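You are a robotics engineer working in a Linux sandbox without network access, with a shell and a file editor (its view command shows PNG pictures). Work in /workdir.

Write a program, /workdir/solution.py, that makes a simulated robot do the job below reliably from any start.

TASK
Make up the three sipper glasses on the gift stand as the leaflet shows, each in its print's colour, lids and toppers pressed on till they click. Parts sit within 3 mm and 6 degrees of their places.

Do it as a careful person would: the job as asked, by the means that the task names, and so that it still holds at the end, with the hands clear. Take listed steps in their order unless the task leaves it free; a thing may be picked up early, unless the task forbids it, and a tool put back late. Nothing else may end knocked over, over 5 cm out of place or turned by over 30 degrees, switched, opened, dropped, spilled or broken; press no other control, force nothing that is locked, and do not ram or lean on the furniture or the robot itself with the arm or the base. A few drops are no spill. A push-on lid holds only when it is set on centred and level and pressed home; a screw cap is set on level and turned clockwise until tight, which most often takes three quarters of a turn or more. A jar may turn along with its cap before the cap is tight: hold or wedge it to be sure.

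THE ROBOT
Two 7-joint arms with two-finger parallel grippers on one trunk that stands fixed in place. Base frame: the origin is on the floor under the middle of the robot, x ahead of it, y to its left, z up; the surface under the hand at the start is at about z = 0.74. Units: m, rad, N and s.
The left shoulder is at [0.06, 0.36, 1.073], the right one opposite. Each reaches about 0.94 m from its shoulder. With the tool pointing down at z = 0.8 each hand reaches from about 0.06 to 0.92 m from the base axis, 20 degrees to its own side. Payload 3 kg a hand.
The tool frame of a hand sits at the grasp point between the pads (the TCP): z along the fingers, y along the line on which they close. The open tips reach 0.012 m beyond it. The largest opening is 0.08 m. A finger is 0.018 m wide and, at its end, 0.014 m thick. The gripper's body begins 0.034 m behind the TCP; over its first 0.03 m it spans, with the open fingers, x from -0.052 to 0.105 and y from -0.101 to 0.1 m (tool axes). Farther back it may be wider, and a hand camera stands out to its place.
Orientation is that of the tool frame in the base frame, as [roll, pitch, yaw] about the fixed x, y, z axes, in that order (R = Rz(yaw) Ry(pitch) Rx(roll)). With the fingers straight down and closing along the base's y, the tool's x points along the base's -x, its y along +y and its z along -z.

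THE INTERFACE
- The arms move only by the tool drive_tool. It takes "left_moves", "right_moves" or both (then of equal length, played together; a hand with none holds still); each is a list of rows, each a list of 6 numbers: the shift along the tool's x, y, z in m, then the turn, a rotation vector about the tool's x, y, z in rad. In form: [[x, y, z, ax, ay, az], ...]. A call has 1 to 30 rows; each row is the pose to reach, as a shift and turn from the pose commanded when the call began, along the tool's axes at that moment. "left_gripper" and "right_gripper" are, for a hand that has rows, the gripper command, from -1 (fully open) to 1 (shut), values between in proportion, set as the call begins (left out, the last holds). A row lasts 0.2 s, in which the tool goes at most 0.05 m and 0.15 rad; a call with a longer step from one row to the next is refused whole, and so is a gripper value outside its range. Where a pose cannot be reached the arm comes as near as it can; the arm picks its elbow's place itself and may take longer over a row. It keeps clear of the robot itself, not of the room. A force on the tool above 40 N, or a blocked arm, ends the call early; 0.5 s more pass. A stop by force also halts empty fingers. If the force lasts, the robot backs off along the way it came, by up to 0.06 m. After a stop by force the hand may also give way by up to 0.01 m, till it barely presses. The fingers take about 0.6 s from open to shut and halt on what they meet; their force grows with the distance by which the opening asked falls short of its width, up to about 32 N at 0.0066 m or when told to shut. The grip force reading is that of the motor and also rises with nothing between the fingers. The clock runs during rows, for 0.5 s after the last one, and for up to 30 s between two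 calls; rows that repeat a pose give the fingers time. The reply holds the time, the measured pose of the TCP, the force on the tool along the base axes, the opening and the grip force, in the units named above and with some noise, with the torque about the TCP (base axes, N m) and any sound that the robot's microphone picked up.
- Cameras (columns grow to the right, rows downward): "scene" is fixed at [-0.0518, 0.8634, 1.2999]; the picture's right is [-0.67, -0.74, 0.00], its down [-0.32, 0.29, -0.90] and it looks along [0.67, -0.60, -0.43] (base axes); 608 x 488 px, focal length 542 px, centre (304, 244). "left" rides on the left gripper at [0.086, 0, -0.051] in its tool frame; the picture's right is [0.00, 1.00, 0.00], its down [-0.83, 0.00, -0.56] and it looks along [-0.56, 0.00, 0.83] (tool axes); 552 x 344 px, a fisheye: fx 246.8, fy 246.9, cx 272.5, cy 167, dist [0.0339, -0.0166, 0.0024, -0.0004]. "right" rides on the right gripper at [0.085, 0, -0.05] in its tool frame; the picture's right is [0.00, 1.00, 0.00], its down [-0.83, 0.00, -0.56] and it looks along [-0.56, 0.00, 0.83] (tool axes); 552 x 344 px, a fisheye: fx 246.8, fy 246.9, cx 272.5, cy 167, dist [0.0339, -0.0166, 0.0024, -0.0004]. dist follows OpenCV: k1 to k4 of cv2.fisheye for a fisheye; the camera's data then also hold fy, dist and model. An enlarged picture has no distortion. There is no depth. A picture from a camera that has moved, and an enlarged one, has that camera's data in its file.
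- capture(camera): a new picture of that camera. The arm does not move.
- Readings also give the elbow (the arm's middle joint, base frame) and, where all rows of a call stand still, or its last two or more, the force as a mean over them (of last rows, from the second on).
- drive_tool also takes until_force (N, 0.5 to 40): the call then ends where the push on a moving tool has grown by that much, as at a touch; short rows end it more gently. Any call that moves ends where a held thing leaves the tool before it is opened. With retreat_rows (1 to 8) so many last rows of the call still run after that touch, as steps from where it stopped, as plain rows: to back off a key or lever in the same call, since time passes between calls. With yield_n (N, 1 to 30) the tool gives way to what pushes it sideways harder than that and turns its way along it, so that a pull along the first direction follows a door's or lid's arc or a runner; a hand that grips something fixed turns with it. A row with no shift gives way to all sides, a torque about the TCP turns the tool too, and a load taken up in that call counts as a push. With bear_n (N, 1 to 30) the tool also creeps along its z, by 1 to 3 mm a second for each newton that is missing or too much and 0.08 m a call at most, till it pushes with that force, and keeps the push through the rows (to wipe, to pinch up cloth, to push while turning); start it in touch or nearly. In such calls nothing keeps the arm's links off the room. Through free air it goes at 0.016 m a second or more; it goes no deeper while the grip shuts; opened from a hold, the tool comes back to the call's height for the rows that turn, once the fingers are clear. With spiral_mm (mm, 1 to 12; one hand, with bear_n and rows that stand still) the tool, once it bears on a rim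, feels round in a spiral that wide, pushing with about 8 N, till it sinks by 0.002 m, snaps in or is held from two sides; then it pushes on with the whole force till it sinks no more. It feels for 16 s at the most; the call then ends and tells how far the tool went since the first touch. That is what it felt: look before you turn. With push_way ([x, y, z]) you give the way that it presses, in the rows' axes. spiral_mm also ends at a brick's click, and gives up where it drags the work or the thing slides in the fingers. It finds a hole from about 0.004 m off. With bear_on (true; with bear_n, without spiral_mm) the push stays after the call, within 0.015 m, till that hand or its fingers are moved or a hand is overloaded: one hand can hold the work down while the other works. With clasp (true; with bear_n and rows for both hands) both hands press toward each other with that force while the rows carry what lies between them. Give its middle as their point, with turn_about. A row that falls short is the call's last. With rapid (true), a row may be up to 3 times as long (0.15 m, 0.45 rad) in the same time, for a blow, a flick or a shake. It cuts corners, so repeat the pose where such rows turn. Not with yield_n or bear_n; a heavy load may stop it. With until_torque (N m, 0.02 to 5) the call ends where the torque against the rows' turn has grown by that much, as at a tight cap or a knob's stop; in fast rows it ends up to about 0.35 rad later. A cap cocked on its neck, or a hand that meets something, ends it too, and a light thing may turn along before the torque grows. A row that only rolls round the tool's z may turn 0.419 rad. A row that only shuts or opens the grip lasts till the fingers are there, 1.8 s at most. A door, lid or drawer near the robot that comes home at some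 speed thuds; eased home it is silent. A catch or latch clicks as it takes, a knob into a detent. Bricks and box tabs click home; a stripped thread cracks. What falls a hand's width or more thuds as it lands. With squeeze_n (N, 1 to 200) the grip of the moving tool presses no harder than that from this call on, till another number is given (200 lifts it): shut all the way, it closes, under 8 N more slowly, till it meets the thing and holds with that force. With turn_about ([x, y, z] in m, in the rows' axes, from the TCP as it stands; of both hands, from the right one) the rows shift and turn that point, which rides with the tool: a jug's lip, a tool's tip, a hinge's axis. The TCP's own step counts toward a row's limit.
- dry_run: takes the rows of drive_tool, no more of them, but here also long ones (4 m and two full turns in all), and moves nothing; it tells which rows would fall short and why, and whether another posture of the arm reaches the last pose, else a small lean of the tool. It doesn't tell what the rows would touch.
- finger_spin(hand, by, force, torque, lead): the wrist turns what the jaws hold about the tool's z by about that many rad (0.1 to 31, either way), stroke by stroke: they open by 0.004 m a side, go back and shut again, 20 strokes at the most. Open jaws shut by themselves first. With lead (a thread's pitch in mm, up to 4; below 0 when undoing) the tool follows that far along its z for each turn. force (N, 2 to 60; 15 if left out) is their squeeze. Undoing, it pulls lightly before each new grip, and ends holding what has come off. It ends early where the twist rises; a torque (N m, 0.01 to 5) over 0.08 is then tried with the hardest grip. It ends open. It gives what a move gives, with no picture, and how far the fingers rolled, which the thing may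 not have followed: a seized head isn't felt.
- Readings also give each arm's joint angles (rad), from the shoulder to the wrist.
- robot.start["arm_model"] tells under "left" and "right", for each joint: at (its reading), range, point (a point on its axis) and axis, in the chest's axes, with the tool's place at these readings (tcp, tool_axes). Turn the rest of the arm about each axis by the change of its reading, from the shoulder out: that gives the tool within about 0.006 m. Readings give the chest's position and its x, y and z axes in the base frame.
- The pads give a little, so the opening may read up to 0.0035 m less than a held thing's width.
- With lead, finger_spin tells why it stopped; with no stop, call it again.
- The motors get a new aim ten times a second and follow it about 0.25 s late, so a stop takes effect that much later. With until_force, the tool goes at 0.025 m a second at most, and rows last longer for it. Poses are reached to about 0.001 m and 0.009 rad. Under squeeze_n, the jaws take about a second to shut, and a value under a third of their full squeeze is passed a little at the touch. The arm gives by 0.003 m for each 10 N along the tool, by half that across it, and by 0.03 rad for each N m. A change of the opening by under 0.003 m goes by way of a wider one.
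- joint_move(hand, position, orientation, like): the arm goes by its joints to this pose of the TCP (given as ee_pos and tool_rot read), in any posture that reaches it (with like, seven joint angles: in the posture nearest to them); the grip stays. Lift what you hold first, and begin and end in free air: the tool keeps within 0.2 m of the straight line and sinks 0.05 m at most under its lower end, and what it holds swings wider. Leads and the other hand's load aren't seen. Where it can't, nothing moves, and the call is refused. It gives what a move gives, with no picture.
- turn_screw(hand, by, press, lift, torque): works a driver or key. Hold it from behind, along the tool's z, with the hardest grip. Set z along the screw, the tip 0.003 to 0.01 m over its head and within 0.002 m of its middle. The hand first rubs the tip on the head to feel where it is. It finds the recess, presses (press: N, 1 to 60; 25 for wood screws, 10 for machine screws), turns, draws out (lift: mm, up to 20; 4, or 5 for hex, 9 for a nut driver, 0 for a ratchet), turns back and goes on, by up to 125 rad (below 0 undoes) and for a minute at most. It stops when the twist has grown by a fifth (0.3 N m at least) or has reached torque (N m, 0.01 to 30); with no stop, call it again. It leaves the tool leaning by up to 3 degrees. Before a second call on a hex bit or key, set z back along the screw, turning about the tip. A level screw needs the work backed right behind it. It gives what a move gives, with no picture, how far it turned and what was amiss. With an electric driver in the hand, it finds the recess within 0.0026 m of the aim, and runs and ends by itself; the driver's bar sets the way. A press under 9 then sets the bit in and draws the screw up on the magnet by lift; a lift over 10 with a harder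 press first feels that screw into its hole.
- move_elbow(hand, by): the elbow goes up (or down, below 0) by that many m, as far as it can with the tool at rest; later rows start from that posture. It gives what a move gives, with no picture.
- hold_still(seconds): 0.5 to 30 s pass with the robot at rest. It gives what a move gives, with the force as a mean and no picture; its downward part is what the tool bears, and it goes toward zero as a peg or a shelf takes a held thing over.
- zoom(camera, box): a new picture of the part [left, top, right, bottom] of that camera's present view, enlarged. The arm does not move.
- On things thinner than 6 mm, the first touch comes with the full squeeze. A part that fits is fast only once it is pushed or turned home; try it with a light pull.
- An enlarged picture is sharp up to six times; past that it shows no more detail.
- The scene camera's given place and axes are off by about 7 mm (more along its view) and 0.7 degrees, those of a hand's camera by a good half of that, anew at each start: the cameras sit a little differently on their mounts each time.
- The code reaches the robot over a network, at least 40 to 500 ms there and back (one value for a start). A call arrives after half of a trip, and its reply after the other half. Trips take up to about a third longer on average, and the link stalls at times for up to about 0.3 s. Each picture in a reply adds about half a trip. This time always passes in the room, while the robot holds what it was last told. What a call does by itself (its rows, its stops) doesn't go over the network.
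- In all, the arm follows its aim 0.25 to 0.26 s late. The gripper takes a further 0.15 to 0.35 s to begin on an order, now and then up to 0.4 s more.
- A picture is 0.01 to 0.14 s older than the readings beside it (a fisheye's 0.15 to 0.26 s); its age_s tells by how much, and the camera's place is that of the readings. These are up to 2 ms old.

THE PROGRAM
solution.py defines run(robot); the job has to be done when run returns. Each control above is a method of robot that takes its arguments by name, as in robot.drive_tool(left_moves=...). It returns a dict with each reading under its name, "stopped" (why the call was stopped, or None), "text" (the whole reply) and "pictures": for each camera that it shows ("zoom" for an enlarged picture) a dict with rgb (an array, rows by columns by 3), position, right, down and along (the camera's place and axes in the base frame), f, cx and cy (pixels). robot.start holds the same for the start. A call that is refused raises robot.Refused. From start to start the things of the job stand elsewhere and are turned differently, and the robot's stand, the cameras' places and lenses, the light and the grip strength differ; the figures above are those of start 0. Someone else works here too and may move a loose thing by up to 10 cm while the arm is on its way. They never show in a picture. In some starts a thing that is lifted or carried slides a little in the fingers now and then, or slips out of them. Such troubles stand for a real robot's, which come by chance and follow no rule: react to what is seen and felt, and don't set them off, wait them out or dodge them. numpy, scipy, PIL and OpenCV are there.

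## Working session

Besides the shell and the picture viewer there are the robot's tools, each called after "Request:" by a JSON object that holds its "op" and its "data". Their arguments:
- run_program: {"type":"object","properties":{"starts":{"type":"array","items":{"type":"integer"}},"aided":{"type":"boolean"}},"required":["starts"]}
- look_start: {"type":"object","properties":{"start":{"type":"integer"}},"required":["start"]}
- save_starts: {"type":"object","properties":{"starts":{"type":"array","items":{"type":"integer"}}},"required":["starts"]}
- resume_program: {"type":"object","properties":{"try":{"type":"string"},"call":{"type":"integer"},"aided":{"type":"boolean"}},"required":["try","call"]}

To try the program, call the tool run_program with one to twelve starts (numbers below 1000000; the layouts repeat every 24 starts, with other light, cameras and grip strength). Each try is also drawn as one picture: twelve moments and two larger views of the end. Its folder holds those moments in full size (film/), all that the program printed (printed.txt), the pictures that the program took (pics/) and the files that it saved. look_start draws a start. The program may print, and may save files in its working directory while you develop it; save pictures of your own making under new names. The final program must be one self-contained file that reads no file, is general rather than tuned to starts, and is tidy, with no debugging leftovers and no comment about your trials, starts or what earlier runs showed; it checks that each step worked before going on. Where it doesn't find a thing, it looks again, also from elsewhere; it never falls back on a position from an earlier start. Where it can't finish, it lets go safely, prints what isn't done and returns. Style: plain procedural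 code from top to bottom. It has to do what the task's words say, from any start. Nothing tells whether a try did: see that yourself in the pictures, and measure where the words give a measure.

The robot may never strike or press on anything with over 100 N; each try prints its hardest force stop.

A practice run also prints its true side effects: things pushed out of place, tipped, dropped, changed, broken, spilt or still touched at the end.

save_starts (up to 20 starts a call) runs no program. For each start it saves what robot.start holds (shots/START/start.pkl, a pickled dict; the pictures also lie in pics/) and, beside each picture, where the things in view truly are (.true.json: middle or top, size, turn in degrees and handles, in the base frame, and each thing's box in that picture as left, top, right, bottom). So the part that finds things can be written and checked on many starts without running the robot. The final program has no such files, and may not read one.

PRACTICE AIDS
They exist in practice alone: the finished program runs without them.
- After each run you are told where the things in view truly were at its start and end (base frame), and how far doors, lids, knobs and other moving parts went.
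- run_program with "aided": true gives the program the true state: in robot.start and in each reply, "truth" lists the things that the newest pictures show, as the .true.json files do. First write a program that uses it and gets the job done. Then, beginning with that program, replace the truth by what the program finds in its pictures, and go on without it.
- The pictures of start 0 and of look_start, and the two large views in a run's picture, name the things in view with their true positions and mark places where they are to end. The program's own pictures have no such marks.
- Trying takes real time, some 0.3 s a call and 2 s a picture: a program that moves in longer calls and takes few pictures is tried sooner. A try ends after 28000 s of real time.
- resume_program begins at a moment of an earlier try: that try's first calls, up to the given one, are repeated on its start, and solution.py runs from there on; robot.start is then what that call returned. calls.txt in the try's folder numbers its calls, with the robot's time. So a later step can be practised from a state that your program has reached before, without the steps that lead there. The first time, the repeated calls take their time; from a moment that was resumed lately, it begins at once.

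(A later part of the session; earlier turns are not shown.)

```bash
cd /workdir; cat dev/p2.py
```

```text
# ------------------------------------------------------------------ the parts

TABLE = 0.74
MAT = 0.749
COLOURS = ("purple", "pink", "yellow")
HUES = {"purple": (240, 300), "pink": (305, 355), "yellow": (28, 65), "wood": (15, 55), "teal": (150, 215)}


def tubes(*rows):
    """A shape made of upright tubes (x, y, inner radius, outer radius, bottom, top), given in mm."""
    return np.array(rows, float) / 1000


BAND = 0.048  # the height of a straw's white band over its middle
POCKETS = {"purple": -0.082, "pink": 0.0, "yellow": 0.082}
PETALS = [(9.2 * np.cos(a), 9.2 * np.sin(a), 0, 4.4, 1.7, 8.4) for a in np.arange(6) * np.pi / 3]
SHAPES = {
    "stand": tubes(*[(1000 * x, 0, *size) for x in POCKETS.values()
                     for size in ((29.6, 34, -1.3, 6.6), (0, 29.6, -2, 0))]),
    "boot": tubes((0, 0, 25.6, 28.7, -10.8, 10.5), (0, 0, 0, 25.6, -10.8, -8.5)),
    "glass": tubes((0, 0, 23.2, 24.9, -40.4, 43), (0, 0, 0, 23.2, -40.4, -36.5), (0, 0, 0, 22.6, -43, -40.4)),
    "lid": tubes((0, 0, 4.6, 26.5, -2, 8.9), (0, 0, 4.6, 20.7, -6.9, -2), (0, 0, 4.6, 19.4, -9, -6.9)),
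    "straw": tubes((0, 0, 2.9, 4.05, -66, 45.4), (0, 0, 2.9, 4.25, 45.4, 50.5), (0, 0, 2.9, 4.05, 50.5, 65.4)),
    "topper": tubes((0, 0, 4.3, 8, -9, 1.7), (0, 0, 0, 9.2, 1.7, 8.4), (0, 0, 0, 4.3, 8.4, 9), *PETALS),
    "holder": tubes((0, 0, 4.6, 12, -15, 15)),
}


def thing(kind, colour, p, R=np.eye(3)):
    return dict(kind=kind, colour=colour, p=np.array(p, float), R=R, score=0.0)


def flipped(part):
    return dict(part, R=part["R"] @ turn([np.pi, 0, 0]))


def half_height(kind):
    return SHAPES[kind][:, 5].max() / 2 - SHAPES[kind][:, 4].min() / 2


def radius(kind):
    shape = SHAPES[kind]
    return (np.hypot(shape[:, 0], shape[:, 1]) + shape[:, 3]).max()


def tilt(part):
    return angle(part["R"][:, 2], UP)


def circle(n):
    a = np.arange(n) * 2 * np.pi / n
    return np.c_[np.cos(a), np.sin(a), np.zeros(n)]


def inside(kind, points):
    shape = SHAPES[kind]
    r, z = np.linalg.norm(points[:, None, :2] - shape[:, :2], axis=-1), points[:, 2:]
    return ((r >= shape[:, 2]) & (r <= shape[:, 3]) & (z >= shape[:, 4]) & (z <= shape[:, 5])).any(-1)


@functools.lru_cache(None)
def rims(kind):
    """Points on the round edges of a shape, and the edges' directions there."""
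    points, outward = [], []
    for x, y, inner, outer, bottom, top in SHAPES[kind]:
        for r in (inner, outer)[int(inner == 0):]:
            ring = circle(int(4000 * r) + 24)
            points += [[x, y, z] + r * ring for z in (bottom, top)]
            outward += [ring, ring]
    points, outward = np.vstack(points), np.vstack(outward)
    solid = sum(inside(kind, points + a * outward + b * UP) for a in (-5e-5, 5e-5) for b in (-5e-5, 5e-5))
    return points[solid % 2 == 1], np.cross(UP, outward[solid % 2 == 1])


def hand_boxes(gap):
    """The hand as boxes in the tool frame, each with its range in x, y and z."""
    g = gap * 500
    finger = [(-9, 9, g, g + 14.5, -6, 12), (-10, 10, g + 8, g + 22, -16, -6), (-11, 11, g + 12, g + 27, -34, -16)]
    other = [(a, b, -d, -c, e, f) for a, b, c, d, e, f in finger]
    body = [(-21, 21, -102, 102, -60, -34), (-29, 29, -102, 102, -150, -60), (-53, -29, -30, 30, -84, -46),
            (72, 106, -14, 14, -88, -53), (29, 80, -8, 8, -100, -70), (-45, 45, -45, 45, -260, -100)]
    return np.reshape(finger + other + body, (-1, 3, 2)) / 1000


# ------------------------------------------------------------------ fitting a shape to pictures

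def develop(picture):
    """Add to a picture its colour masks and the strength of its sharp edges by direction."""
    soft = cv2.GaussianBlur(picture["rgb"].astype(np.float32) / 255, (0, 0), 0.9)
    balanced = soft / state["white"][picture["hand"]]
    hue, saturation, value = cv2.split(cv2.cvtColor(balanced, cv2.COLOR_RGB2HSV))
    masks = {name: (hue > low) & (hue < high) & (saturation > 0.3) & (value > 0.04)
             for name, (low, high) in HUES.items()}
    masks["yellow"] &= balanced[..., 1] - balanced[..., 2] > 0.34 * balanced[..., 0]
    masks["wood"] &= ~masks["yellow"]
    light = cv2.GaussianBlur(soft.max(2), (0, 0), 6) + 0.06
    dx, dy = (cv2.Sobel(soft, cv2.CV_32F, i, 1 - i) / (8 * light[..., None]) for i in (1, 0))
    tensor = np.dstack([(dx * dx).sum(2), (dx * dy).sum(2), (dy * dy).sum(2)])
    steep = np.sqrt(tensor[..., 0] + tensor[..., 2]) + 1e-6
    sharp = np.maximum(steep - 0.8 * cv2.morphologyEx(steep, cv2.MORPH_OPEN, np.ones((7, 7))), 0)
    sharp /= 0.006 + 1.5 * np.median(steep) + 3.0 / picture["f"]
    picture.update(masks=masks, hsv=np.float16([hue, saturation, value]), sharp=sharp, maps={},
                   clear=np.pad(np.ones(np.subtract(value.shape, 6), bool), 3),
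                   edges=np.float32(tensor * ((sharp / steep) ** 2)[..., None]))
    return picture


def sample(image, pixels):
    flat = pixels.reshape(-1, 2).astype(np.float32)
    padded = np.zeros((len(flat) // 512 * 512 + 512, 2), np.float32)
    padded[:len(flat)] = flat
    values = cv2.remap(np.asarray(image, np.float32), padded.reshape(-1, 512, 2), None, cv2.INTER_LINEAR)
    return values.reshape(len(padded), -1)[:len(flat)].reshape(pixels.shape[:-1] + image.shape[2:])


def edge_strength(edges, nx, ny):
    """How strong the edges are that run across this normal."""
    across = edges[..., 0] * nx * nx + 2 * edges[..., 1] * nx * ny + edges[..., 2] * ny * ny
    along = edges[..., 0] + edges[..., 2] - across
    return np.sqrt(np.maximum(across - 2 * along, 0))


def trust(strength):
    return 1 - 1.5 / (strength * np.sqrt(strength) + 1.5)


def pixel_size(picture, p):
    place, axes = camera(picture)
    return max((p - place) @ axes[:, 2], 0.02) / picture["f"]


def behind_hand(picture, points):
    """Which points the hand's own fingers and body hide from its camera."""
    p, R = picture["pose"]
    eye = (camera(picture)[0] - p) @ R
    way = ((points - p) @ R - eye)[:, None, :] + 1e-9
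    boxes = hand_boxes(picture["gap"] + 0.0005)[:7]
    near, far = (boxes[..., 0] - 0.0007 - eye) / way, (boxes[..., 1] + 0.0007 - eye) / way
    enter, leave = np.minimum(near, far).max(-1), np.maximum(near, far).min(-1)
    return ((enter < leave) & (enter < 1) & (leave > 0)).any(-1)


def behind(picture, part, points, skin=0.00012):
    """Which points the part, less a skin, hides from the camera."""
    shape = SHAPES[part["kind"]]
    way = ((camera(picture)[0] - points) @ part["R"])[:, None, :] + 1e-9
    points = (points - part["p"]) @ part["R"]
    start, flat = points[:, None, :2] - shape[:, :2], way[..., :2]
    t0, t1 = ((z - points[:, 2:]) / way[..., 2] for z in (shape[:, 4] + skin, shape[:, 5] - skin))
    first, last = np.maximum(np.minimum(t0, t1), 0), np.minimum(np.maximum(t0, t1), 1)
    nearest = np.clip(-(start * flat).sum(-1) / (flat * flat).sum(-1), first, np.maximum(first, last))
    a, b, c = (np.linalg.norm(start + t[..., None] * flat, axis=-1) for t in (first, nearest, last))
    return ((first < last) & (b < shape[:, 3] - skin) & (np.maximum(a, c) > shape[:, 2] + skin)).any(-1)


def outline(picture, part, known=()):
    """The part's edges that the picture can show: points, pixels and normals in the picture."""
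    p, R = part["p"], part["R"]
    eye = (camera(picture)[0] - p) @ R
    points, tangents = ([column] for column in rims(part["kind"]))
    for x, y, _, r, bottom, top in SHAPES[part["kind"]]:
        toward = eye[:2] - [x, y]
        heights = np.linspace(bottom, top, int(60 * np.sqrt(top - bottom) + 100 * (top - bottom)) + 2)[1:-1]
        for sign in (1, -1) if np.hypot(*toward) > r else ():
            a = heading(toward) + sign * np.arccos(r / np.hypot(*toward))
            points.append([x + r * np.cos(a), y + r * np.sin(a), 0] + heights[:, None] * UP)
            tangents.append(np.tile(UP, (len(heights), 1)))
    points, tangents = p + np.vstack(points) @ R.T, np.vstack(tangents) @ R.T
    shown = sample(picture["clear"], project(picture, points)) > 0.99
    shown[shown] = ~behind(picture, part, points[shown])
    shown[shown] = ~behind_hand(picture, points[shown])
    for other in known:
        shown[shown] = ~behind(picture, other, points[shown], -0.0005)
    pixels = project(picture, points[shown])
    along = unit(project(picture, points[shown] + 1e-4 * tangents[shown]) - pixels)
    return points[shown], pixels, along @ [[0, 1], [-1, 0]]


def edge_maps(picture, cell):
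    """The picture's edges in eight directions, blurred, in cells of so many pixels."""
    if cell not in picture["maps"]:
        edges = cv2.blur(picture["edges"], (cell, cell))[::cell, ::cell] * np.float32(cell)
        picture["maps"][cell] = np.array([
            np.uint8(255 * cv2.GaussianBlur(trust(edge_strength(edges, float(np.cos(a)), float(np.sin(a)))), (0, 0), 1))
            for a in np.arange(8) * np.pi / 8])
    return picture["maps"][cell]


def slide(pictures, part, shifts, known=()):
    """The part, moved by that one of the shifts which lays most of its outline on edges."""
    total, count = np.zeros(len(shifts)), 10
    for picture in pictures:
        points, _, normals = (column[::2] for column in outline(picture, part, known))
        cell = int(np.clip(0.0009 / pixel_size(picture, part["p"]), 1, 8))
        maps = edge_maps(picture, cell)
        place, axes = camera(picture)
        q = np.float32((points - place) @ axes).T[:, None] + np.float32(shifts @ axes).T[..., None]
        u, v = (np.clip(q[i] / q[2] * (picture["f"] / cell) + picture[middle] / cell + 0.5, 0, maps.shape[2 - i] - 1)
                .astype(np.int32) for i, middle in enumerate(("cx", "cy")))
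        direction = np.round(heading(normals.T) * 8 / np.pi).astype(np.int32) % 8
        total += maps.take((direction * maps.shape[1] + v) * maps.shape[2] + u).sum(1) / 255
        count += len(points)
    return dict(part, p=part["p"] + shifts[total.argmax()], score=total.max() / count)


def grid(reach, step=0.002):
    steps = step * np.arange(-round(reach / step), round(reach / step) + 1)
    return np.array([(x, y, 0) for x in steps for y in steps if np.hypot(x, y) <= reach + step / 2])


def cube(reach, step):
    return np.vstack([grid(reach, step) + UP * z for z in step * np.arange(-2, 3)])


def edge_offsets(picture, part, known, window):
    """For each outline point the distance (m) to the edge nearby, its weight and its change with the pose."""
    points, pixels, normals = outline(picture, part, known)
    size = pixel_size(picture, part["p"])
    width = max(window / size, 1.2)
    steps = np.linspace(-2 * width, 2 * width, 2 * int(np.clip(3 * width, 5, 30)) + 1)
    edges = sample(picture["edges"], pixels[:, None] + steps[:, None] * normals[:, None])
    strength = edge_strength(edges, normals[:, :1], normals[:, 1:])
    peak = (strength[:, 1:-1] >= strength[:, :-2]) & (strength[:, 1:-1] > strength[:, 2:])
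    merit = peak * trust(strength[:, 1:-1]) * np.exp(-0.5 * (steps[1:-1] / width) ** 2)
    rows, best = np.arange(len(points)), merit.argmax(1)
    a, b, c = (strength[rows, best + i] for i in range(3))
    offset = steps[best + 1] + (steps[1] - steps[0]) * np.clip((a - c) / (2 * (a - 2 * b + c) - 1e-9), -0.5, 0.5)
    slope = np.stack([((project(picture, points + 1e-4 * e) - pixels) * normals).sum(1) for e in np.eye(3)], 1)
    slope *= size / 1e-4
    return offset * size, merit[rows, best], np.c_[slope, np.cross(points - part["p"], slope)]


def fit(pictures, part, doubt, known=(), frame=np.eye(3), windows=(1.5, 1.2, 1, 0.7, 0.5, 0.35, 0.3, 0.3)):
    """Pull a part onto the pictures' edges; its score is the share of its outline that lies on them.

    doubt: how far the given pose may be off along (mm) and about (degrees) the frame's axes.
    """
    both = np.kron(np.eye(2), frame)
    prior = both @ np.diag(np.r_[np.divide(doubt[:3], 1000), np.radians(doubt[3:])] ** -2.0) @ both.T
    start = part
    for window in np.divide(windows, 1000):
        found = [edge_offsets(picture, part, known, window) for picture in pictures]
        offset, weight, slope = (np.concatenate(column) for column in zip(*found))
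        if len(offset) < 20:
            return dict(start, score=0.0)
        score = weight.mean()
        weight = weight / (0.0003 + window / 2) ** 2
        away = np.r_[part["p"] - start["p"], turn_vector(part["R"] @ start["R"].T)]
        step = np.linalg.solve(slope.T @ (slope * weight[:, None]) + prior,
                               slope.T @ (weight * offset) - prior @ away)
        part = dict(part, p=part["p"] + step[:3], R=turn(step[3:]) @ part["R"], score=score)
    return part


def colour_agreement(pictures, part, known):
    """How well the part's colour fills its outline and ends there."""
    agreed = [[False]]
    for picture in pictures:
        _, pixels, normals = outline(picture, part, known)
        step = normals * max(0.0012 / pixel_size(picture, part["p"]), 2)
        beside = np.vstack([pixels + step, pixels - step])
        place = camera(picture)[0]
        far = place + rays(picture, beside) * (np.linalg.norm(part["p"] - place) + 0.08)
        covered = behind(picture, part, far)
        judged = ~behind_hand(picture, far)
        for other in known:
            judged &= covered | ~behind(picture, other, far, -0.001)
        agreed.append(((sample(picture["masks"][part["colour"]], beside) > 0.5) == covered)[judged])
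    return np.concatenate(agreed).mean()


def straw_paint(pictures, straw, height, known):
    """How much of a straw's colour shows at this height on its axis; a half where that can't be seen."""
    axis, painted = straw["R"][:, 2], [[0.5]]
    for picture in pictures:
        place = camera(picture)[0]
        facing = unit(np.cross(axis, np.cross(place - straw["p"], axis)))
        points = straw["p"] + radius("straw") * facing + (height + np.linspace(-0.0015, 0.0015, 9))[:, None] * axis
        shown = (sample(picture["clear"], project(picture, points)) > 0.99) & ~behind_hand(picture, points)
        for other in known:
            beyond = 0.15 * (other["colour"] == straw["colour"] and other["kind"] not in ("glass", "holder"))
            shown &= ~behind(picture, other, points + beyond * unit(points - place), -0.001)
        painted.append(sample(picture["masks"][straw["colour"]], project(picture, points))[shown])
    return np.concatenate(painted).mean()


def edges_explained(pictures, part, known):
    """The share of the edges on the part's surface that its outline accounts for."""
    explained, total = 0.0, 1e-6
    for picture in pictures:
        pixels = np.int32(outline(picture, part, known)[1] + 0.5)
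        if len(pixels) > 2:
            left, top, width, height = cv2.boundingRect(pixels)
            strong = trust(picture["sharp"][top:top + height, left:left + width] / 2) ** 2
            within, drawn = np.zeros((2, height, width), np.uint8)
            cv2.fillConvexPoly(within, cv2.convexHull(pixels - [left, top]), 1)
            drawn[pixels[:, 1] - top, pixels[:, 0] - left] = 1
            reach = 1.6 + 0.0006 / pixel_size(picture, part["p"])
            near = cv2.distanceTransform(1 - drawn, cv2.DIST_L2, 3) < reach
            within &= picture["masks"][part["colour"]][top:top + height, left:left + width]
            explained += (strong * within * near).sum()
            total += (strong * within).sum()
    return explained / total


def best_match(pictures, guesses, shifts, doubt, known=(), frame=np.eye(3), tries=3):
    """Slide every guess over the pictures, fit the most promising ones and give the best."""
    def judged(part):
        if part["kind"] == "glass" or not part["colour"]:
            return part
        score = part["score"] * colour_agreement(pictures, part, known)
        if part["kind"] != "straw":
            return dict(part, score=score * edges_explained(pictures, part, known))
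        runs_on = straw_paint(pictures, part, -half_height("straw") - 0.006, known) > 0.7
        return dict(part, score=score / 2 if runs_on else score)

    slid = sorted((slide(pictures, guess, shifts, known) for guess in guesses), key=by_score)
    slid = sorted(map(judged, slid[:8 * tries]), key=by_score)
    return min((judged(fit(pictures, guess, doubt, known, frame)) for guess in slid[:tries]), key=by_score)


def by_score(part):
    return -part["score"]
```

```bash
cd /workdir; cat dev/p3.py; cat dev/dbg.py; cat an drops
```

```text
# ------------------------------------------------------------------ finding the things

HINT = 0.12     # the least score that is worth a closer look
FOUND = 0.3     # the least score that counts as a sighting
SURE = {"boot": 0.6, "glass": 0.65, "lid": 0.65, "straw": 0.52, "topper": 0.52}
CORNERS = list(itertools.product((0, 1), repeat=3))
CELL = 0.004
CELLS = np.dstack(np.meshgrid(np.arange(0.15, 1.2, CELL), np.arange(-0.75, 0.9, CELL), [MAT], indexing="ij"))
STAND_HEIGHT = 0.752
GLASS_MOUTH = 0.835
TABLE_DEPTH = 0.69
RESTING_TILTS = {"boot": (0, 10, 22, 90, 160, 180), "glass": (0, 90), "lid": (0, 10, 22, 90, 160, 180),
                 "straw": (90,), "topper": (0, 18, 62, 72, 90, 162, 180)}
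PROPPED_TILTS = {"glass": (0, 8, 16, 76, 83, 90, 97, 104), "straw": (76, 83, 90, 97, 104)}


@functools.lru_cache(None)
def resting_turns(kind, propped):
    """The ways a part may rest on level ground, or else propped on other things."""
    long = kind in ("glass", "straw")
    rolls = range(0, 60, 15) if kind == "topper" else (0,)
    turns = []
    for lean in np.radians(PROPPED_TILTS.get(kind, range(0, 181, 15)) if propped else RESTING_TILTS[kind]):
        count = int(np.sin(lean) * (60 if long else 24)) + 1
        turns += [turn(UP * way) @ turn([0, lean, 0]) @ turn(UP * np.radians(roll))
                  for way in np.arange(count) * 2 * np.pi / count for roll in rolls[::1 + (count > 12)]]
    return turns


def drop(kind, R):
    """How far a part reaches below its middle."""
    return -(rims(kind)[0] @ R[2]).min()


@functools.lru_cache(None)
def skin_points(kind):
    """Points about 5 mm apart on the outside of a shape."""
    points = []
    for x, y, inner, outer, bottom, top in SHAPES[kind]:
        rings = [(outer, z) for z in np.linspace(bottom, top, int((top - bottom) / 0.006) + 2)]
        rings += [(r, z) for r in np.arange(inner, outer - 0.003, 0.007) for z in (bottom, top)]
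        points += [[x, y, z] + r * circle(int(1200 * r) + 4) for r, z in rings]
    if kind == "stand":
        points += [list(itertools.product(np.linspace(-0.125, 0.125, 36), np.linspace(-0.046, 0.046, 14), [-0.001]))]
    return np.vstack(points)


def surface(part):
    return part["p"] + skin_points(part["kind"]) @ part["R"].T


def hand_corners(pose, gap):
    return pose[0] + hand_boxes(gap)[:, [0, 1, 2], CORNERS] @ pose[1].T


def on_table(p, margin=0.0):
    near, far, right, left = state["table"]
    return ((p[..., 0] > near + margin) & (p[..., 0] < far - margin)
            & (p[..., 1] > right + margin) & (p[..., 1] < left - margin))


def cover(picture, points, grow):
    """The pixels that the hull of the points covers."""
    place, axes = camera(picture)
    points = points[(points - place) @ axes[:, 2] > 0.02]
    mask = np.zeros(picture["rgb"].shape[:2], np.uint8)
    if len(points):
        hull = cv2.convexHull(np.int32(np.clip(project(picture, points), -20000, 20000)))
        cv2.fillConvexPoly(mask, hull, 1)
        cv2.polylines(mask, [hull], True, 1, 1 + int(2 * grow / pixel_size(picture, points.mean(0))))
    return mask > 0


def unexplained(picture, known, grow=0.002):
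    """The pixels that show neither the hand, the leaflet nor a known thing."""
    if "free" not in picture:
        picture["free"] = ~np.any([cover(picture, box, 0.001)
                                   for box in hand_corners(picture["pose"], picture["gap"])[:7]], 0)
    free = picture["free"] & ~cover(picture, state["leaflet"], 0.004)
    for part in known:
        free &= ~cover(picture, surface(part), grow)
    return free


def overhead(pictures, layer, known=(), height=MAT):
    """A map of the table: for each cell, the mean of that layer of the pictures that show it."""
    total = np.zeros(CELLS.shape[:2] + (2,), np.float32)
    for picture in pictures:
        free = unexplained(picture, known)
        total += sample(np.dstack([layer(picture) * free, free]), project(picture, CELLS + UP * (height - MAT)))
    return total[..., 0] / np.maximum(total[..., 1], 0.5)


def find_table(pictures):
    """The near, far, right and left edge of the table, where its light top meets the dark floor."""
    def light(picture):
        _, saturation, value = np.float32(picture["hsv"])
        grey = value * (saturation < 0.2)
        return (grey > 0.5 * np.percentile(grey, 90)) | picture["masks"]["teal"]

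    top = overhead(pictures, light)
    xs, ys = CELLS[:, 0, 0], CELLS[0, :, 1]
    slope = ndimage.gaussian_filter1d(top[:, abs(ys - 0.05) < 0.45].mean(1), 2, order=1)
    near = xs[(slope * (xs < 0.65)).argmax()]
    slope = ndimage.gaussian_filter1d(top[abs(xs - near - 0.2) < 0.18].mean(0), 2, order=1)
    return near, near + TABLE_DEPTH, ys[(slope * (ys < -0.33)).argmax()], ys[(slope * (ys > 0.43)).argmin()]


def triangulate(pictures):
    """Points in space, from details that two of the pictures share."""
    details = []
    for picture in pictures:
        spots, looks = cv2.SIFT_create(600).detectAndCompute(cv2.cvtColor(picture["rgb"], cv2.COLOR_RGB2GRAY), None)
        if len(spots) > 1:
            details.append((camera(picture)[0], rays(picture, [spot.pt for spot in spots]), looks))
    points = [np.zeros((0, 3))]
    for (a, rays_a, looks_a), (b, rays_b, looks_b) in itertools.combinations(details, 2):
        pairs = np.array([(m.queryIdx, m.trainIdx) for m in cv2.BFMatcher(crossCheck=True).match(looks_a, looks_b)])
        u, v = rays_a[pairs[:, 0]], rays_b[pairs[:, 1]]
        normal = np.cross(u, v)
        spread = (normal ** 2).sum(1) + 1e-12
        distance = (np.cross(b - a, v) * normal).sum(1) / spread
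        points.append((a + u * distance[:, None])[(abs(unit(normal) @ (b - a)) < 0.002) & (spread > 0.02)])
    return np.vstack(points)


def find_leaflet(pictures):
    """Points on the leaflet, a tent card 0.42 m wide whose printed side leans back by 30 degrees."""
    points = triangulate(pictures)
    points = points[(points[:, 2] > TABLE + 0.025) & (points[:, 2] < TABLE + 0.26) & on_table(points)]
    printed, axes = points[:0], None
    for yaw in np.radians(np.arange(-45, 45, 0.5)):
        trial = turn(UP * yaw) @ turn([0, np.radians(30), 0])
        depth = points @ trial[:, 0]
        level = abs(depth[:, None] - depth) < 0.003
        if len(points) and level.sum(1).max() > len(printed):
            printed, axes = points[level[level.sum(1).argmax()]], trial
    if len(printed) < 10:
        return np.zeros((0, 3))
    _, across, slant = axes.T
    foot = printed.mean(0) + slant * (TABLE - printed[:, 2].mean()) / slant[2]
    low, high = np.percentile((printed - foot) @ across, [5, 95])
    middles = np.arange(min(high - 0.21, 0), max(low + 0.21, 0.001), 0.001)
    lines = middles[:, None] + [-0.21, -0.202, -0.101, 0, 0.101, 0.202, 0.21]
    ruled = foot + lines[..., None, None] * across + np.linspace(0.01, 0.13, 30)[:, None] * slant
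    ink = sum(sample(trust(cv2.blur(picture["sharp"], (3, 3))), project(picture, ruled)) for picture in pictures)
    foot = foot + middles[ink.sum((1, 2)).argmax()] * across
    front = np.array([foot + a * across + b * slant
                      for a in np.linspace(-0.21, 0.21, 36) for b in np.linspace(0, 0.29, 25)])
    back = front + 2 * (0.29 - (front - foot) @ slant)[:, None] * slant * [1, 1, 0]
    return np.vstack([front, back[::2]])


def edges_on_table(picture):
    pixels = np.dstack(np.meshgrid(*map(np.arange, picture["clear"].shape[::-1])))
    return trust(picture["sharp"]) * picture["clear"] * on_table(at_height(picture, pixels, TABLE), 0.008)


def find_mats(pictures, known):
    """A map of the cells that the two mats cover, from the rectangles of their rims."""
    lines = overhead(pictures, lambda picture: cv2.blur(edges_on_table(picture), (5, 5)), known)
    mats = np.zeros_like(lines)
    for _ in range(2):
        matches = []
        for width, yaw in itertools.product((0.188, 0.204), range(-10, 11)):
            corners = cv2.boxPoints(((40, 40), (width / CELL, 0.262 / CELL), yaw))
            rim = cv2.polylines(np.zeros((81, 81), np.float32), [np.int32(corners * 8)], True, 1, shift=3)
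            _, vote, _, middle = cv2.minMaxLoc(cv2.filter2D(lines * (1 - mats), -1, rim / rim.sum()))
            matches.append((vote, corners - 40 + middle))
        vote, corners = max(matches, key=lambda match: match[0])
        if vote > 0.2:
            cv2.fillConvexPoly(mats, np.int32(corners * 8), 1, shift=3)
    return cv2.dilate(mats, np.ones((3, 3)))


def ground(points):
    """The height of the table or mat under the points."""
    return np.where(sample(state["mats"], (points[..., 1::-1] - CELLS[0, 0, 1::-1]) / CELL) > 0.5, MAT, TABLE)


def find_stand(pictures):
    """The stand, as a wooden board with a purple, a pink and a yellow place in a row."""
    maps = {name: overhead(pictures, lambda picture: picture["masks"][name]) for name in COLOURS + ("wood",)}
    marks = [("wood", x, y) for x in np.linspace(-0.115, 0.115, 9) for y in (-0.038, 0.038)]
    marks += [(colour, POCKETS[colour] + x, y) for colour in COLOURS for x, y, _ in 0.016 * circle(6)]
    middles = np.argwhere((cv2.blur(maps["wood"], (25, 25)) > 0.15) & on_table(CELLS))
    yaws = np.radians(np.arange(0, 360, 3))
    votes = np.zeros((len(yaws), len(middles)))
    for row, yaw in zip(votes, yaws):
        for name, x, y in marks:
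            row += sample(maps[name], (middles + turn(UP * yaw)[:2, :2] @ [x, y] / CELL)[:, ::-1]) / len(marks)
    if votes.size == 0 or votes.max() < 0.45:
        return None
    i, j = np.unravel_index(votes.argmax(), votes.shape)
    p = np.r_[CELLS[tuple(middles[j])][:2], STAND_HEIGHT]
    guesses = [thing("stand", None, p, turn(UP * (yaws[i] + a))) for a in np.radians(np.arange(-6, 7, 1.5))]
    views = sorted(pictures, key=lambda picture: -in_view(picture, guesses[0]))[:2]
    return best_match(views, guesses, grid(0.01, 0.001), [3, 3, 0.1, 0.01, 0.01, 2])


def peaks(density, blur, least):
    """The places on the table where a blurred map is highest, the best one first."""
    density = cv2.GaussianBlur(density, (0, 0), blur / CELL)
    top = (density == ndimage.maximum_filter(density, 7)) & (density > least) & on_table(CELLS)
    return CELLS[top][np.argsort(-density[top])][:8]


def guesses_for(pictures, kind, colour, known, prop):
    """Groups of poses to try, one group for each place where the pictures hint at such a part."""
    def paint(picture):
        return picture["masks"][colour]

    base = GLASS_MOUTH if prop == "glass" else TABLE
    alike = [part for part in known if part["colour"] == colour and prop != "glass"
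             or part["kind"] == "stand" and not prop]
    groups = []
    if kind == "glass":
        places = peaks(overhead(pictures, edges_on_table, known, MAT + 0.015), 0.014, 0.06)
    elif kind == "straw":
        column = sum(overhead(pictures, paint, alike, MAT + z) for z in np.linspace(0.035, 0.105, 6)) / 6
        groups = [[thing(kind, colour, np.r_[p[:2], TABLE + half_height(kind)])]
                  for p in peaks(column, 0.002, 0.25) if not prop]
        places = peaks(overhead(pictures, paint, alike, base + 0.009 + 0.012 * (prop == "glass")), 0.035, 0.035)
    else:
        places = peaks(overhead(pictures, paint, alike, base + 0.016 + 0.005 * bool(prop)), radius(kind) / 2, 0.45)
    if prop == "glass":
        places = [p for p in places if any(np.linalg.norm((part["p"] - p)[:2]) < 0.05
                                           for part in known if part["kind"] == "glass")]
    return groups + [[thing(kind, colour, np.r_[p[:2], base + drop(kind, R)], R)
                      for R in resting_turns(kind, bool(prop))] for p in places]


def blanked(picture, mask):
    """A copy of the picture in which the masked pixels count as hidden."""
    clear = picture["clear"] & ~mask
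    return dict(picture, clear=clear, edges=picture["edges"] * clear[..., None], maps={})


def in_view(picture, part):
    """The share of the part that lies within the picture and clear of the hand."""
    points = surface(part)[::7]
    return (sample(picture["clear"], project(picture, points)) * ~behind_hand(picture, points)).mean()


def views_of(pictures, part):
    """Up to three pictures of one hand that show the part well."""
    shares = [(in_view(picture, part) - 20 * pixel_size(picture, part["p"]), i) for i, picture in enumerate(pictures)]
    good = [pictures[i] for share, i in sorted(shares, reverse=True) if share > 0.6 * max(shares)[0] > 0.1]
    return max(([picture for picture in good if picture["hand"] == hand][:3] for hand in HANDS), key=len)


def around(part, known):
    return [other for other in known if other is not part and np.linalg.norm(other["p"] - part["p"]) < 0.2]


def find(pictures, kind, colour, known, prop=None):
    """Sightings of such a part that are none of the known things, the best one first.

    prop: the kind of thing that the part is taken to lie on or lean on, as it may after a drop.
    """
    if kind == "glass":
        hiding = [part for part in known if part["kind"] != prop]
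        wood = [ndimage.binary_dilation(picture["masks"]["wood"], iterations=2) for picture in pictures]
        pictures = [blanked(picture, ~unexplained(picture, hiding, 0.003) | mask & (not prop))
                    for picture, mask in zip(pictures, wood)]
    flat = grid(0.035, 0.0025) if kind == "glass" else grid({None: 0.009, "stand": 0.015, "glass": 0.024}[prop], 0.0015)
    shifts = np.vstack([flat + UP * z for z in np.arange(5 if prop else 3) * (MAT - TABLE) / 2])
    doubt = [4, 4, 1, 1, 1, 1] if kind == "straw" else [4, 4, 2, 6, 6, 6]
    found = []
    for group in guesses_for(pictures, kind, colour, known, prop):
        views = views_of(pictures, group[0])
        if views:
            part = best_match(views, group, shifts, doubt, around(group[0], known))
            found.append(dict(part, score=part["score"] * max(in_view(view, part) for view in views)))
    return sorted((part for part in found if part["score"] > HINT and on_table(part["p"])), key=by_score)


def find_best(pictures, kind, colour, known):
    """The best sighting of a coloured part, or None."""
    found = []
    for prop in (None, "stand", "glass"):
        if all(part["score"] < FOUND for part in found):
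            found += find(pictures, kind, colour, known, prop)
    return min(found, key=by_score, default=None)


def print_marks(picture, glass):
    """How much fine print of each colour the picture shows on the band of the glass that is printed."""
    outward = circle(392) @ glass["R"].T
    wall = glass["p"] + radius("glass") * outward + np.arange(-0.011, 0.026, 0.0004)[:, None, None] * glass["R"][:, 2]
    facing = abs((unit(camera(picture)[0] - wall) * outward).sum(-1)) > 0.2
    hue, saturation, value = np.float32(picture["hsv"])
    tinted = np.clip(5 * saturation - 0.4, 0, 1) * (value > 0.08)
    strokes = [np.uint8(line) for line in (np.ones((1, 13)), np.ones((13, 1)), np.eye(9), np.eye(9)[::-1])]
    marks = []
    for colour in COLOURS:
        low, high = HUES[colour]
        ink, alike = (sample(tinted * (hue > low - wider) * (hue < high + wider), project(picture, wall))
                      for wider in (0, 18))
        coarse = np.max([cv2.morphologyEx(alike, cv2.MORPH_OPEN, line) for line in strokes], 0)
        marks.append((np.maximum(ink - cv2.dilate(coarse, np.ones((3, 3))), 0) * facing).sum())
    return np.array(marks)
# ---- development wrappers
import time as _time, pickle as _pickle, traceback as _tb
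np.set_printoptions(precision=4, suppress=True, linewidth=200)
_D = dict(n=0, t0=_time.time(), truth=[], log=[], k=0, out=open('log.txt', 'w'))
_KIND = {'glass boot': 'boot', 'sipper lid': 'lid', 'straw topper': 'topper', 'straw': 'straw', 'sipper glass': 'glass', 'gift stand': 'stand'}
_STANDS = {0: [0.61, 0.184], 1: [0.705, 0.213], 2: [0.716, 0.192], 3: [0.785, 0.153], 4: [0.614, 0.17], 5: [0.4, 0.213], 6: [0.622, 0.183], 7: [0.817, 0.185], 8: [0.723, 0.165], 9: [0.616, 0.085], 10: [0.599, 0.18], 11: [0.511, 0.202]}
_DROPS = {}
def _p(*a):
    print('%4d %4d' % (_time.time() - _D['t0'], state['reply'].get('clock', 0)), *a, file=_D['out'], flush=True)
def _truth(part):
    c = [t for t in _D['truth'] if [v for k, v in _KIND.items() if t['name'].endswith(k)][:1] == [part['kind']] and (part['kind'] in ('glass', 'stand') or t['name'].startswith(part['colour']))]
    return min(c, key=lambda t: np.linalg.norm(t['centre'] - part['p'])) if c else None
def _err(part):
    if part is None: return 'None'
    t = _truth(part)
    s = '%s %s sc%d tilt%.1f' % ((part['colour'] or '-')[:3], part['kind'], 100 * part.get('score', 0), tilt(part))
    return s + (' err%s/%d' % (((part['p'] - t['centre'] - UP * .003 * (part['kind'] == 'stand')) * 1000).round(1), t['tilt']) if t else ' at %s' % part['p'].round(3))
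def _save(tag, pictures, parts, known=()):
    ims = []
    for pic in pictures:
        im = np.clip(pic['rgb'] * 1.25, 0, 255).astype(np.uint8)
        for part in parts:
            if part:
                for u in outline(pic, part, known)[1]: cv2.circle(im, (int(u[0] * 8), int(u[1] * 8)), 6, (0, 255, 0), -1, cv2.LINE_AA, 3)
        ims.append(cv2.resize(im, (552, 552)))
    _D['k'] += 1
    cv2.imwrite('d%03d_%s.jpg' % (_D['k'], tag), np.hstack(ims)[..., ::-1])
    return 'd%03d' % _D['k']
def _light(x):
    if isinstance(x, dict) and 'rgb' in x: return {k: v for k, v in x.items() if k in ('position', 'axes', 'f', 'cx', 'cy', 'hand', 'pose', 'gap', 'n', 'truth')}
    if isinstance(x, (list, tuple)): return type(x)(map(_light, x))
    return x
def _snap(tag, *a):
    _D['log'].append((tag, _D['k'] + 1, _pickle.dumps((_light(a), {k: state[k] for k in ('things', 'done', 'mount_error', 'table') if k in state}))))
def _wrap(name):
    def deco(f):
        g = globals()[name]
        globals()[name] = lambda *a, **k: f(g, *a, **k)
    return deco
def _watch(truth):
    cur = _D.get('key')
    for t in truth:
        if 'glass' == t['name'].split()[-1] or 'centre' not in t: continue
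        old = _D.setdefault('seen', {}).get(t['name'])
        twins = sum(u['name'] == t['name'] for u in truth) > 1 or 'holder' in t['name']
        if old is not None and not twins and np.linalg.norm(np.subtract(old['centre'], t['centre'])) > 0.004:
            mine = any(t['name'].startswith(k[1]) and t['name'].endswith(k[0]) for k in _D.get('touched', []))
            if not mine: _p('!! TRUTH moved', t['name'], old['centre'], '>', t['centre'], t['tilt'])
        _D['seen'][t['name']] = t
class _Rob:
    def __init__(s, r): s.r = r; s.start = r.start; s.Refused = r.Refused
    def __getattr__(s, n):
        def call(**k):
            try: r = getattr(s.r, n)(**k)
            except s.Refused as e: _p('!! refused', n, str(e)[:150]); raise
            if n == 'zoom': _D['truth'] = r.get('truth', []); _watch(_D['truth'])
            if isinstance(r, dict) and 'right_elbow' in r:
                for h in HANDS:
                    q = np.array(r[h + '_joint angles']); e = r[h + '_elbow']
                    if h == 'right' and e[1] < -0.43 or abs(q[2]) > 1.2:
                        if _D.get('elb', -99) < r['clock'] - 15: _p('!  elbow', n, h, e, q.round(1), r[h + '_ee_pos'])
                        _D['elb'] = r['clock']
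            if n in ('move_elbow', 'joint_move'): _D[n] = _D.get(n, 0) + 1
            if 'leant' in r.get('text', '') if isinstance(r, dict) else 0: _p('!! leant', r['text'][r['text'].index('leant') - 30:][:90])
            if n in ('move_elbow', 'joint_move') and r['stopped']: _p('!!', n, r['stopped'][:120])
            if n == 'dry_run': _D['dry'] = _D.get('dry', 0) + 1
            if n == 'drive_tool' and (r['stopped'] and 'as was asked' not in r['stopped'] or r.get('heard', 'snap') != 'snap'): _p('!! drive:', (r['stopped'] or '')[:160], r.get('heard', ''))
            return r
        return call
@_wrap('zoom')
def _(g, *a):
    pic = g(*a); pic['n'] = _D['n']; pic['truth'] = _D['truth']; _D['n'] += 1; _D['log'].append(('pic', pic['n'], _light(pic))); return pic
@_wrap('move')
def _(g, hand, way, *a, **k):
    r = g(hand, way, *a, **k)
    if not r: _p('!! move failed', hand, way[-1][0].round(3), measured(hand)[0].round(3), 'gap', finger_gap(hand), state['reply']['text'][:0])
    return r
@_wrap('go_to_view')
def _(g, *a):
    r = g(*a)
    if not r: _p('!! no view')
    return r
_ls = least_squares
def least_squares(f, x, **k):
    r = _ls(f, x, **k); _D['res'] = abs(f(r.x)); _D['x'] = r.x; return r
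@_wrap('measure_mount')
def _(g, hand, target):
    r = g(hand, target); e = _D['x']
    _p('mount' if r else '!! mount', hand, r, (e[:3] * 1000).round(1), np.degrees(e[3:6]).round(2), 'n', (len(_D['res']) - 7) // 4, 'res', np.percentile(_D['res'], [50, 90, 100]).round(1), _err(dict(target, p=e[6:])), target['p'].round(2)); return r
@_wrap('find_painted')
def _(g, pictures):
    _snap('stock', pictures); g(pictures)
@_wrap('find_glasses')
def _(g, pictures):
    _snap('glasses', pictures); g(pictures); miss = [k for k in ORDER if k not in state['things']]
    _p('!! stock' if miss or _D.get('key') else 'stock', np.array(state['table']), 'missing', miss, ' '.join('%s%s:%d%s' % (k[0][0], (k[1] or '-')[:2], 100 * v.get('score', 0), '/%d' % tilt(v) if tilt(v) > 8 else '') for k, v in state['things'].items() if k not in state['done'] and k[0] != 'holder'))
@_wrap('print_marks')
def _(g, *a):
    r = g(*a); _p('   marks', r.round()); return r
@_wrap('examine')
def _(g, hand, part, R, known):
    r = g(hand, part, R, known); _snap('examine', r[1], part, known, r[0]); far = r[0] is None or np.linalg.norm(r[0]['p'] - part['p']) > 0.008
    _p('!! examine' if far else '  examine', hand, _err(r[0]), 'moved %.1f' % (1000 * np.linalg.norm(r[0]['p'] - part['p'])) if r[0] else '', _save('examine', r[1], [r[0] or part], around(part, known))); return r
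def _desc(h, P):
    return '%d/%d' % (np.degrees(wrist_turn(h, *P)), angle(P[1][:, 2], -UP) * np.sign(P[1][2, 0]))
@_wrap('approach')
def _(g, key, early):
    _D['key'] = key; _p('PICK', key, 'early' * early); _snap('pick', key); job = g(key, early)
    if not job: _p('!! no job', key)
    return job
@_wrap('grip')
def _(g, job):
    _D.setdefault('touched', []).append(job['key']); _snap('job', job); r = g(job); h = job['hand']
    _p('  picked' if r else '!! pick failed', job['key'], h, _desc(h, job['pose']), '>', _desc(h, job['put']), job['goal'].get('on', 'rest%d' % tilt(job['goal'])), 'gap', finger_gap(h), 'off', ((measured(h)[0] - job['pose'][0]) * 1000).round(1), 'held', (job['held']['p'] * 1000).round(1) if 'held' in job else '')
    return r
@_wrap('check_grip')
def _(g, job, pic):
    held = job['held']; g(job, pic); new = job['held']; _snap('grip', pic, held, new); part = carried(measured(job['hand']), new)
    odd = new is held or np.linalg.norm(new['p'] - held['p']) > 0.003 or angle(new['R'][:, 2], held['R'][:, 2]) > 3
    _p('!! grip' if odd else '  grip', _err(part), 'shift', ((new['p'] - held['p']) * 1000).round(1), 'turn %.1f' % angle(new['R'][:, 2], held['R'][:, 2]), _save('grip', [pic], [part]))
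@_wrap('find_support')
def _(g, job, pictures):
    below = job['goal']['on']; old = state['things'][below]; _snap('support', job, pictures); ok = g(job, pictures); r = state['things'][below] if ok else None
    _p('  support' if r and np.linalg.norm(r['p'] - old['p']) < 0.005 else '!! support', _err(r), 'shift', ((r['p'] - old['p']) * 1000).round(1) if r else '', _save('support', pictures, [r or old], around(old, others(below, job['key'])))); return ok
@_wrap('push_in')
def _(g, job, nudge):
    r = g(job, nudge); c = carried(measured(job['hand']), job['held'])
    _p('  PUSH' if r else '!! PUSH', job['key'], r, nudge * 1000, ((c['p'] - job['goal']['p']) * 1000).round(1), state['heard']); return r
@_wrap('set_down')
def _(g, job):
    t = state['reply']['clock']; r = g(job); c = carried(measured(job['hand']), job['held']); (r or state['reply']['clock'] > t) and _p('!  set down', job['key'], r, 'tilt', int(tilt(job['goal'])), ((c['p'] - job['goal']['p']) * 1000).round(1)); return r
@_wrap('put_aside')
def _(g, job):
    _p('!! put aside', job['key'], 'holds', holds(job)); _snap('aside', job); g(job)
@_wrap('sits_right')
def _(g, job):
    r = g(job); new = state['things'][job['key']]
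    _p('  sits' if r else '!! sits', bool(r), _err(new), 'off', ((new['p'] - job['goal']['p']) * 1000).round(1)); return r
@_wrap('travel')
def _(g, hand, goal, gap=None, held=None):
    key = held and (held['kind'], held['colour'])
    if key in _D['drops'] and np.linalg.norm(goal[0] - measured(hand)[0]) > 0.08: _D['cut'] = _D['drops'].pop(key)
    return g(hand, goal, gap, held)
@_wrap('drive')
def _(g, hand, poses, gap=None, **k):
    if 'cut' not in _D: return g(hand, poses, gap, **k)
    f = _D.pop('cut'); n = max(1, int(f * len(poses)) - 2); g(hand, poses[:n]); g(hand, (poses[n:] + poses[-1:] * 3)[:3], finger_gap(hand) + 0.02)
    _p('!! FORCED DROP', _D['key'], f, poses[n - 1][0].round(3)); move(hand, [raised(measured(hand), 0.03)]); set_fingers(hand, 0); return False
@_wrap('run')
def _(g, machine):
    st = [t['centre'] for t in machine.start.get('truth', []) if t['name'] == 'gift stand']
    lay = min(_STANDS, key=lambda k: np.linalg.norm(np.subtract(_STANDS[k], st[0][:2]))) if st else None
    _D['drops'] = {(dict(b='boot', g='glass', l='lid', s='straw', t='topper')[w[0]], COLOURS[int(w[1])]): float(w[2:]) for w in _DROPS.get(lay, '').split()}
    print('layout', lay, __import__('os').getcwd(), _D['drops'], file=_D['out'])
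    try: g(_Rob(machine))
    except Exception: print(_tb.format_exc()[-700:]); _p('!!', _tb.format_exc())
    _p('!  END', len(state['done']), 'pics', _D['n'], 'dry', _D.get('dry'), 'elbow', _D.get('move_elbow'), 'jm', _D.get('joint_move'), 'MB', __import__('resource').getrusage(0).ru_maxrss // 1024)
    _pickle.dump(dict(log=_D['log'], state={k: v for k, v in state.items() if k not in ('reply',)}), open('log.pkl', 'wb'))
#!/bin/bash
# ./an RUN START [max lines]  anomalies of a try
grep -a -E '^ *[0-9]+ +[0-9]+ (!|mount)' runs/$1_start$2/log.txt | sed -E "s/[(),']//g; s/ +/ /g; s/^ //" | cut -d' ' -f2- | cut -c1-${W:-150} | head -${3:-40}
#!/bin/bash
# ./drops "{1:'b0.5 g1.3'}"  sets the forced drops of the dbg build (kind, colour index, share of the way)
sed -i "s|^_DROPS = .*|_DROPS = $1|" /workdir/dev/dbg.py
```

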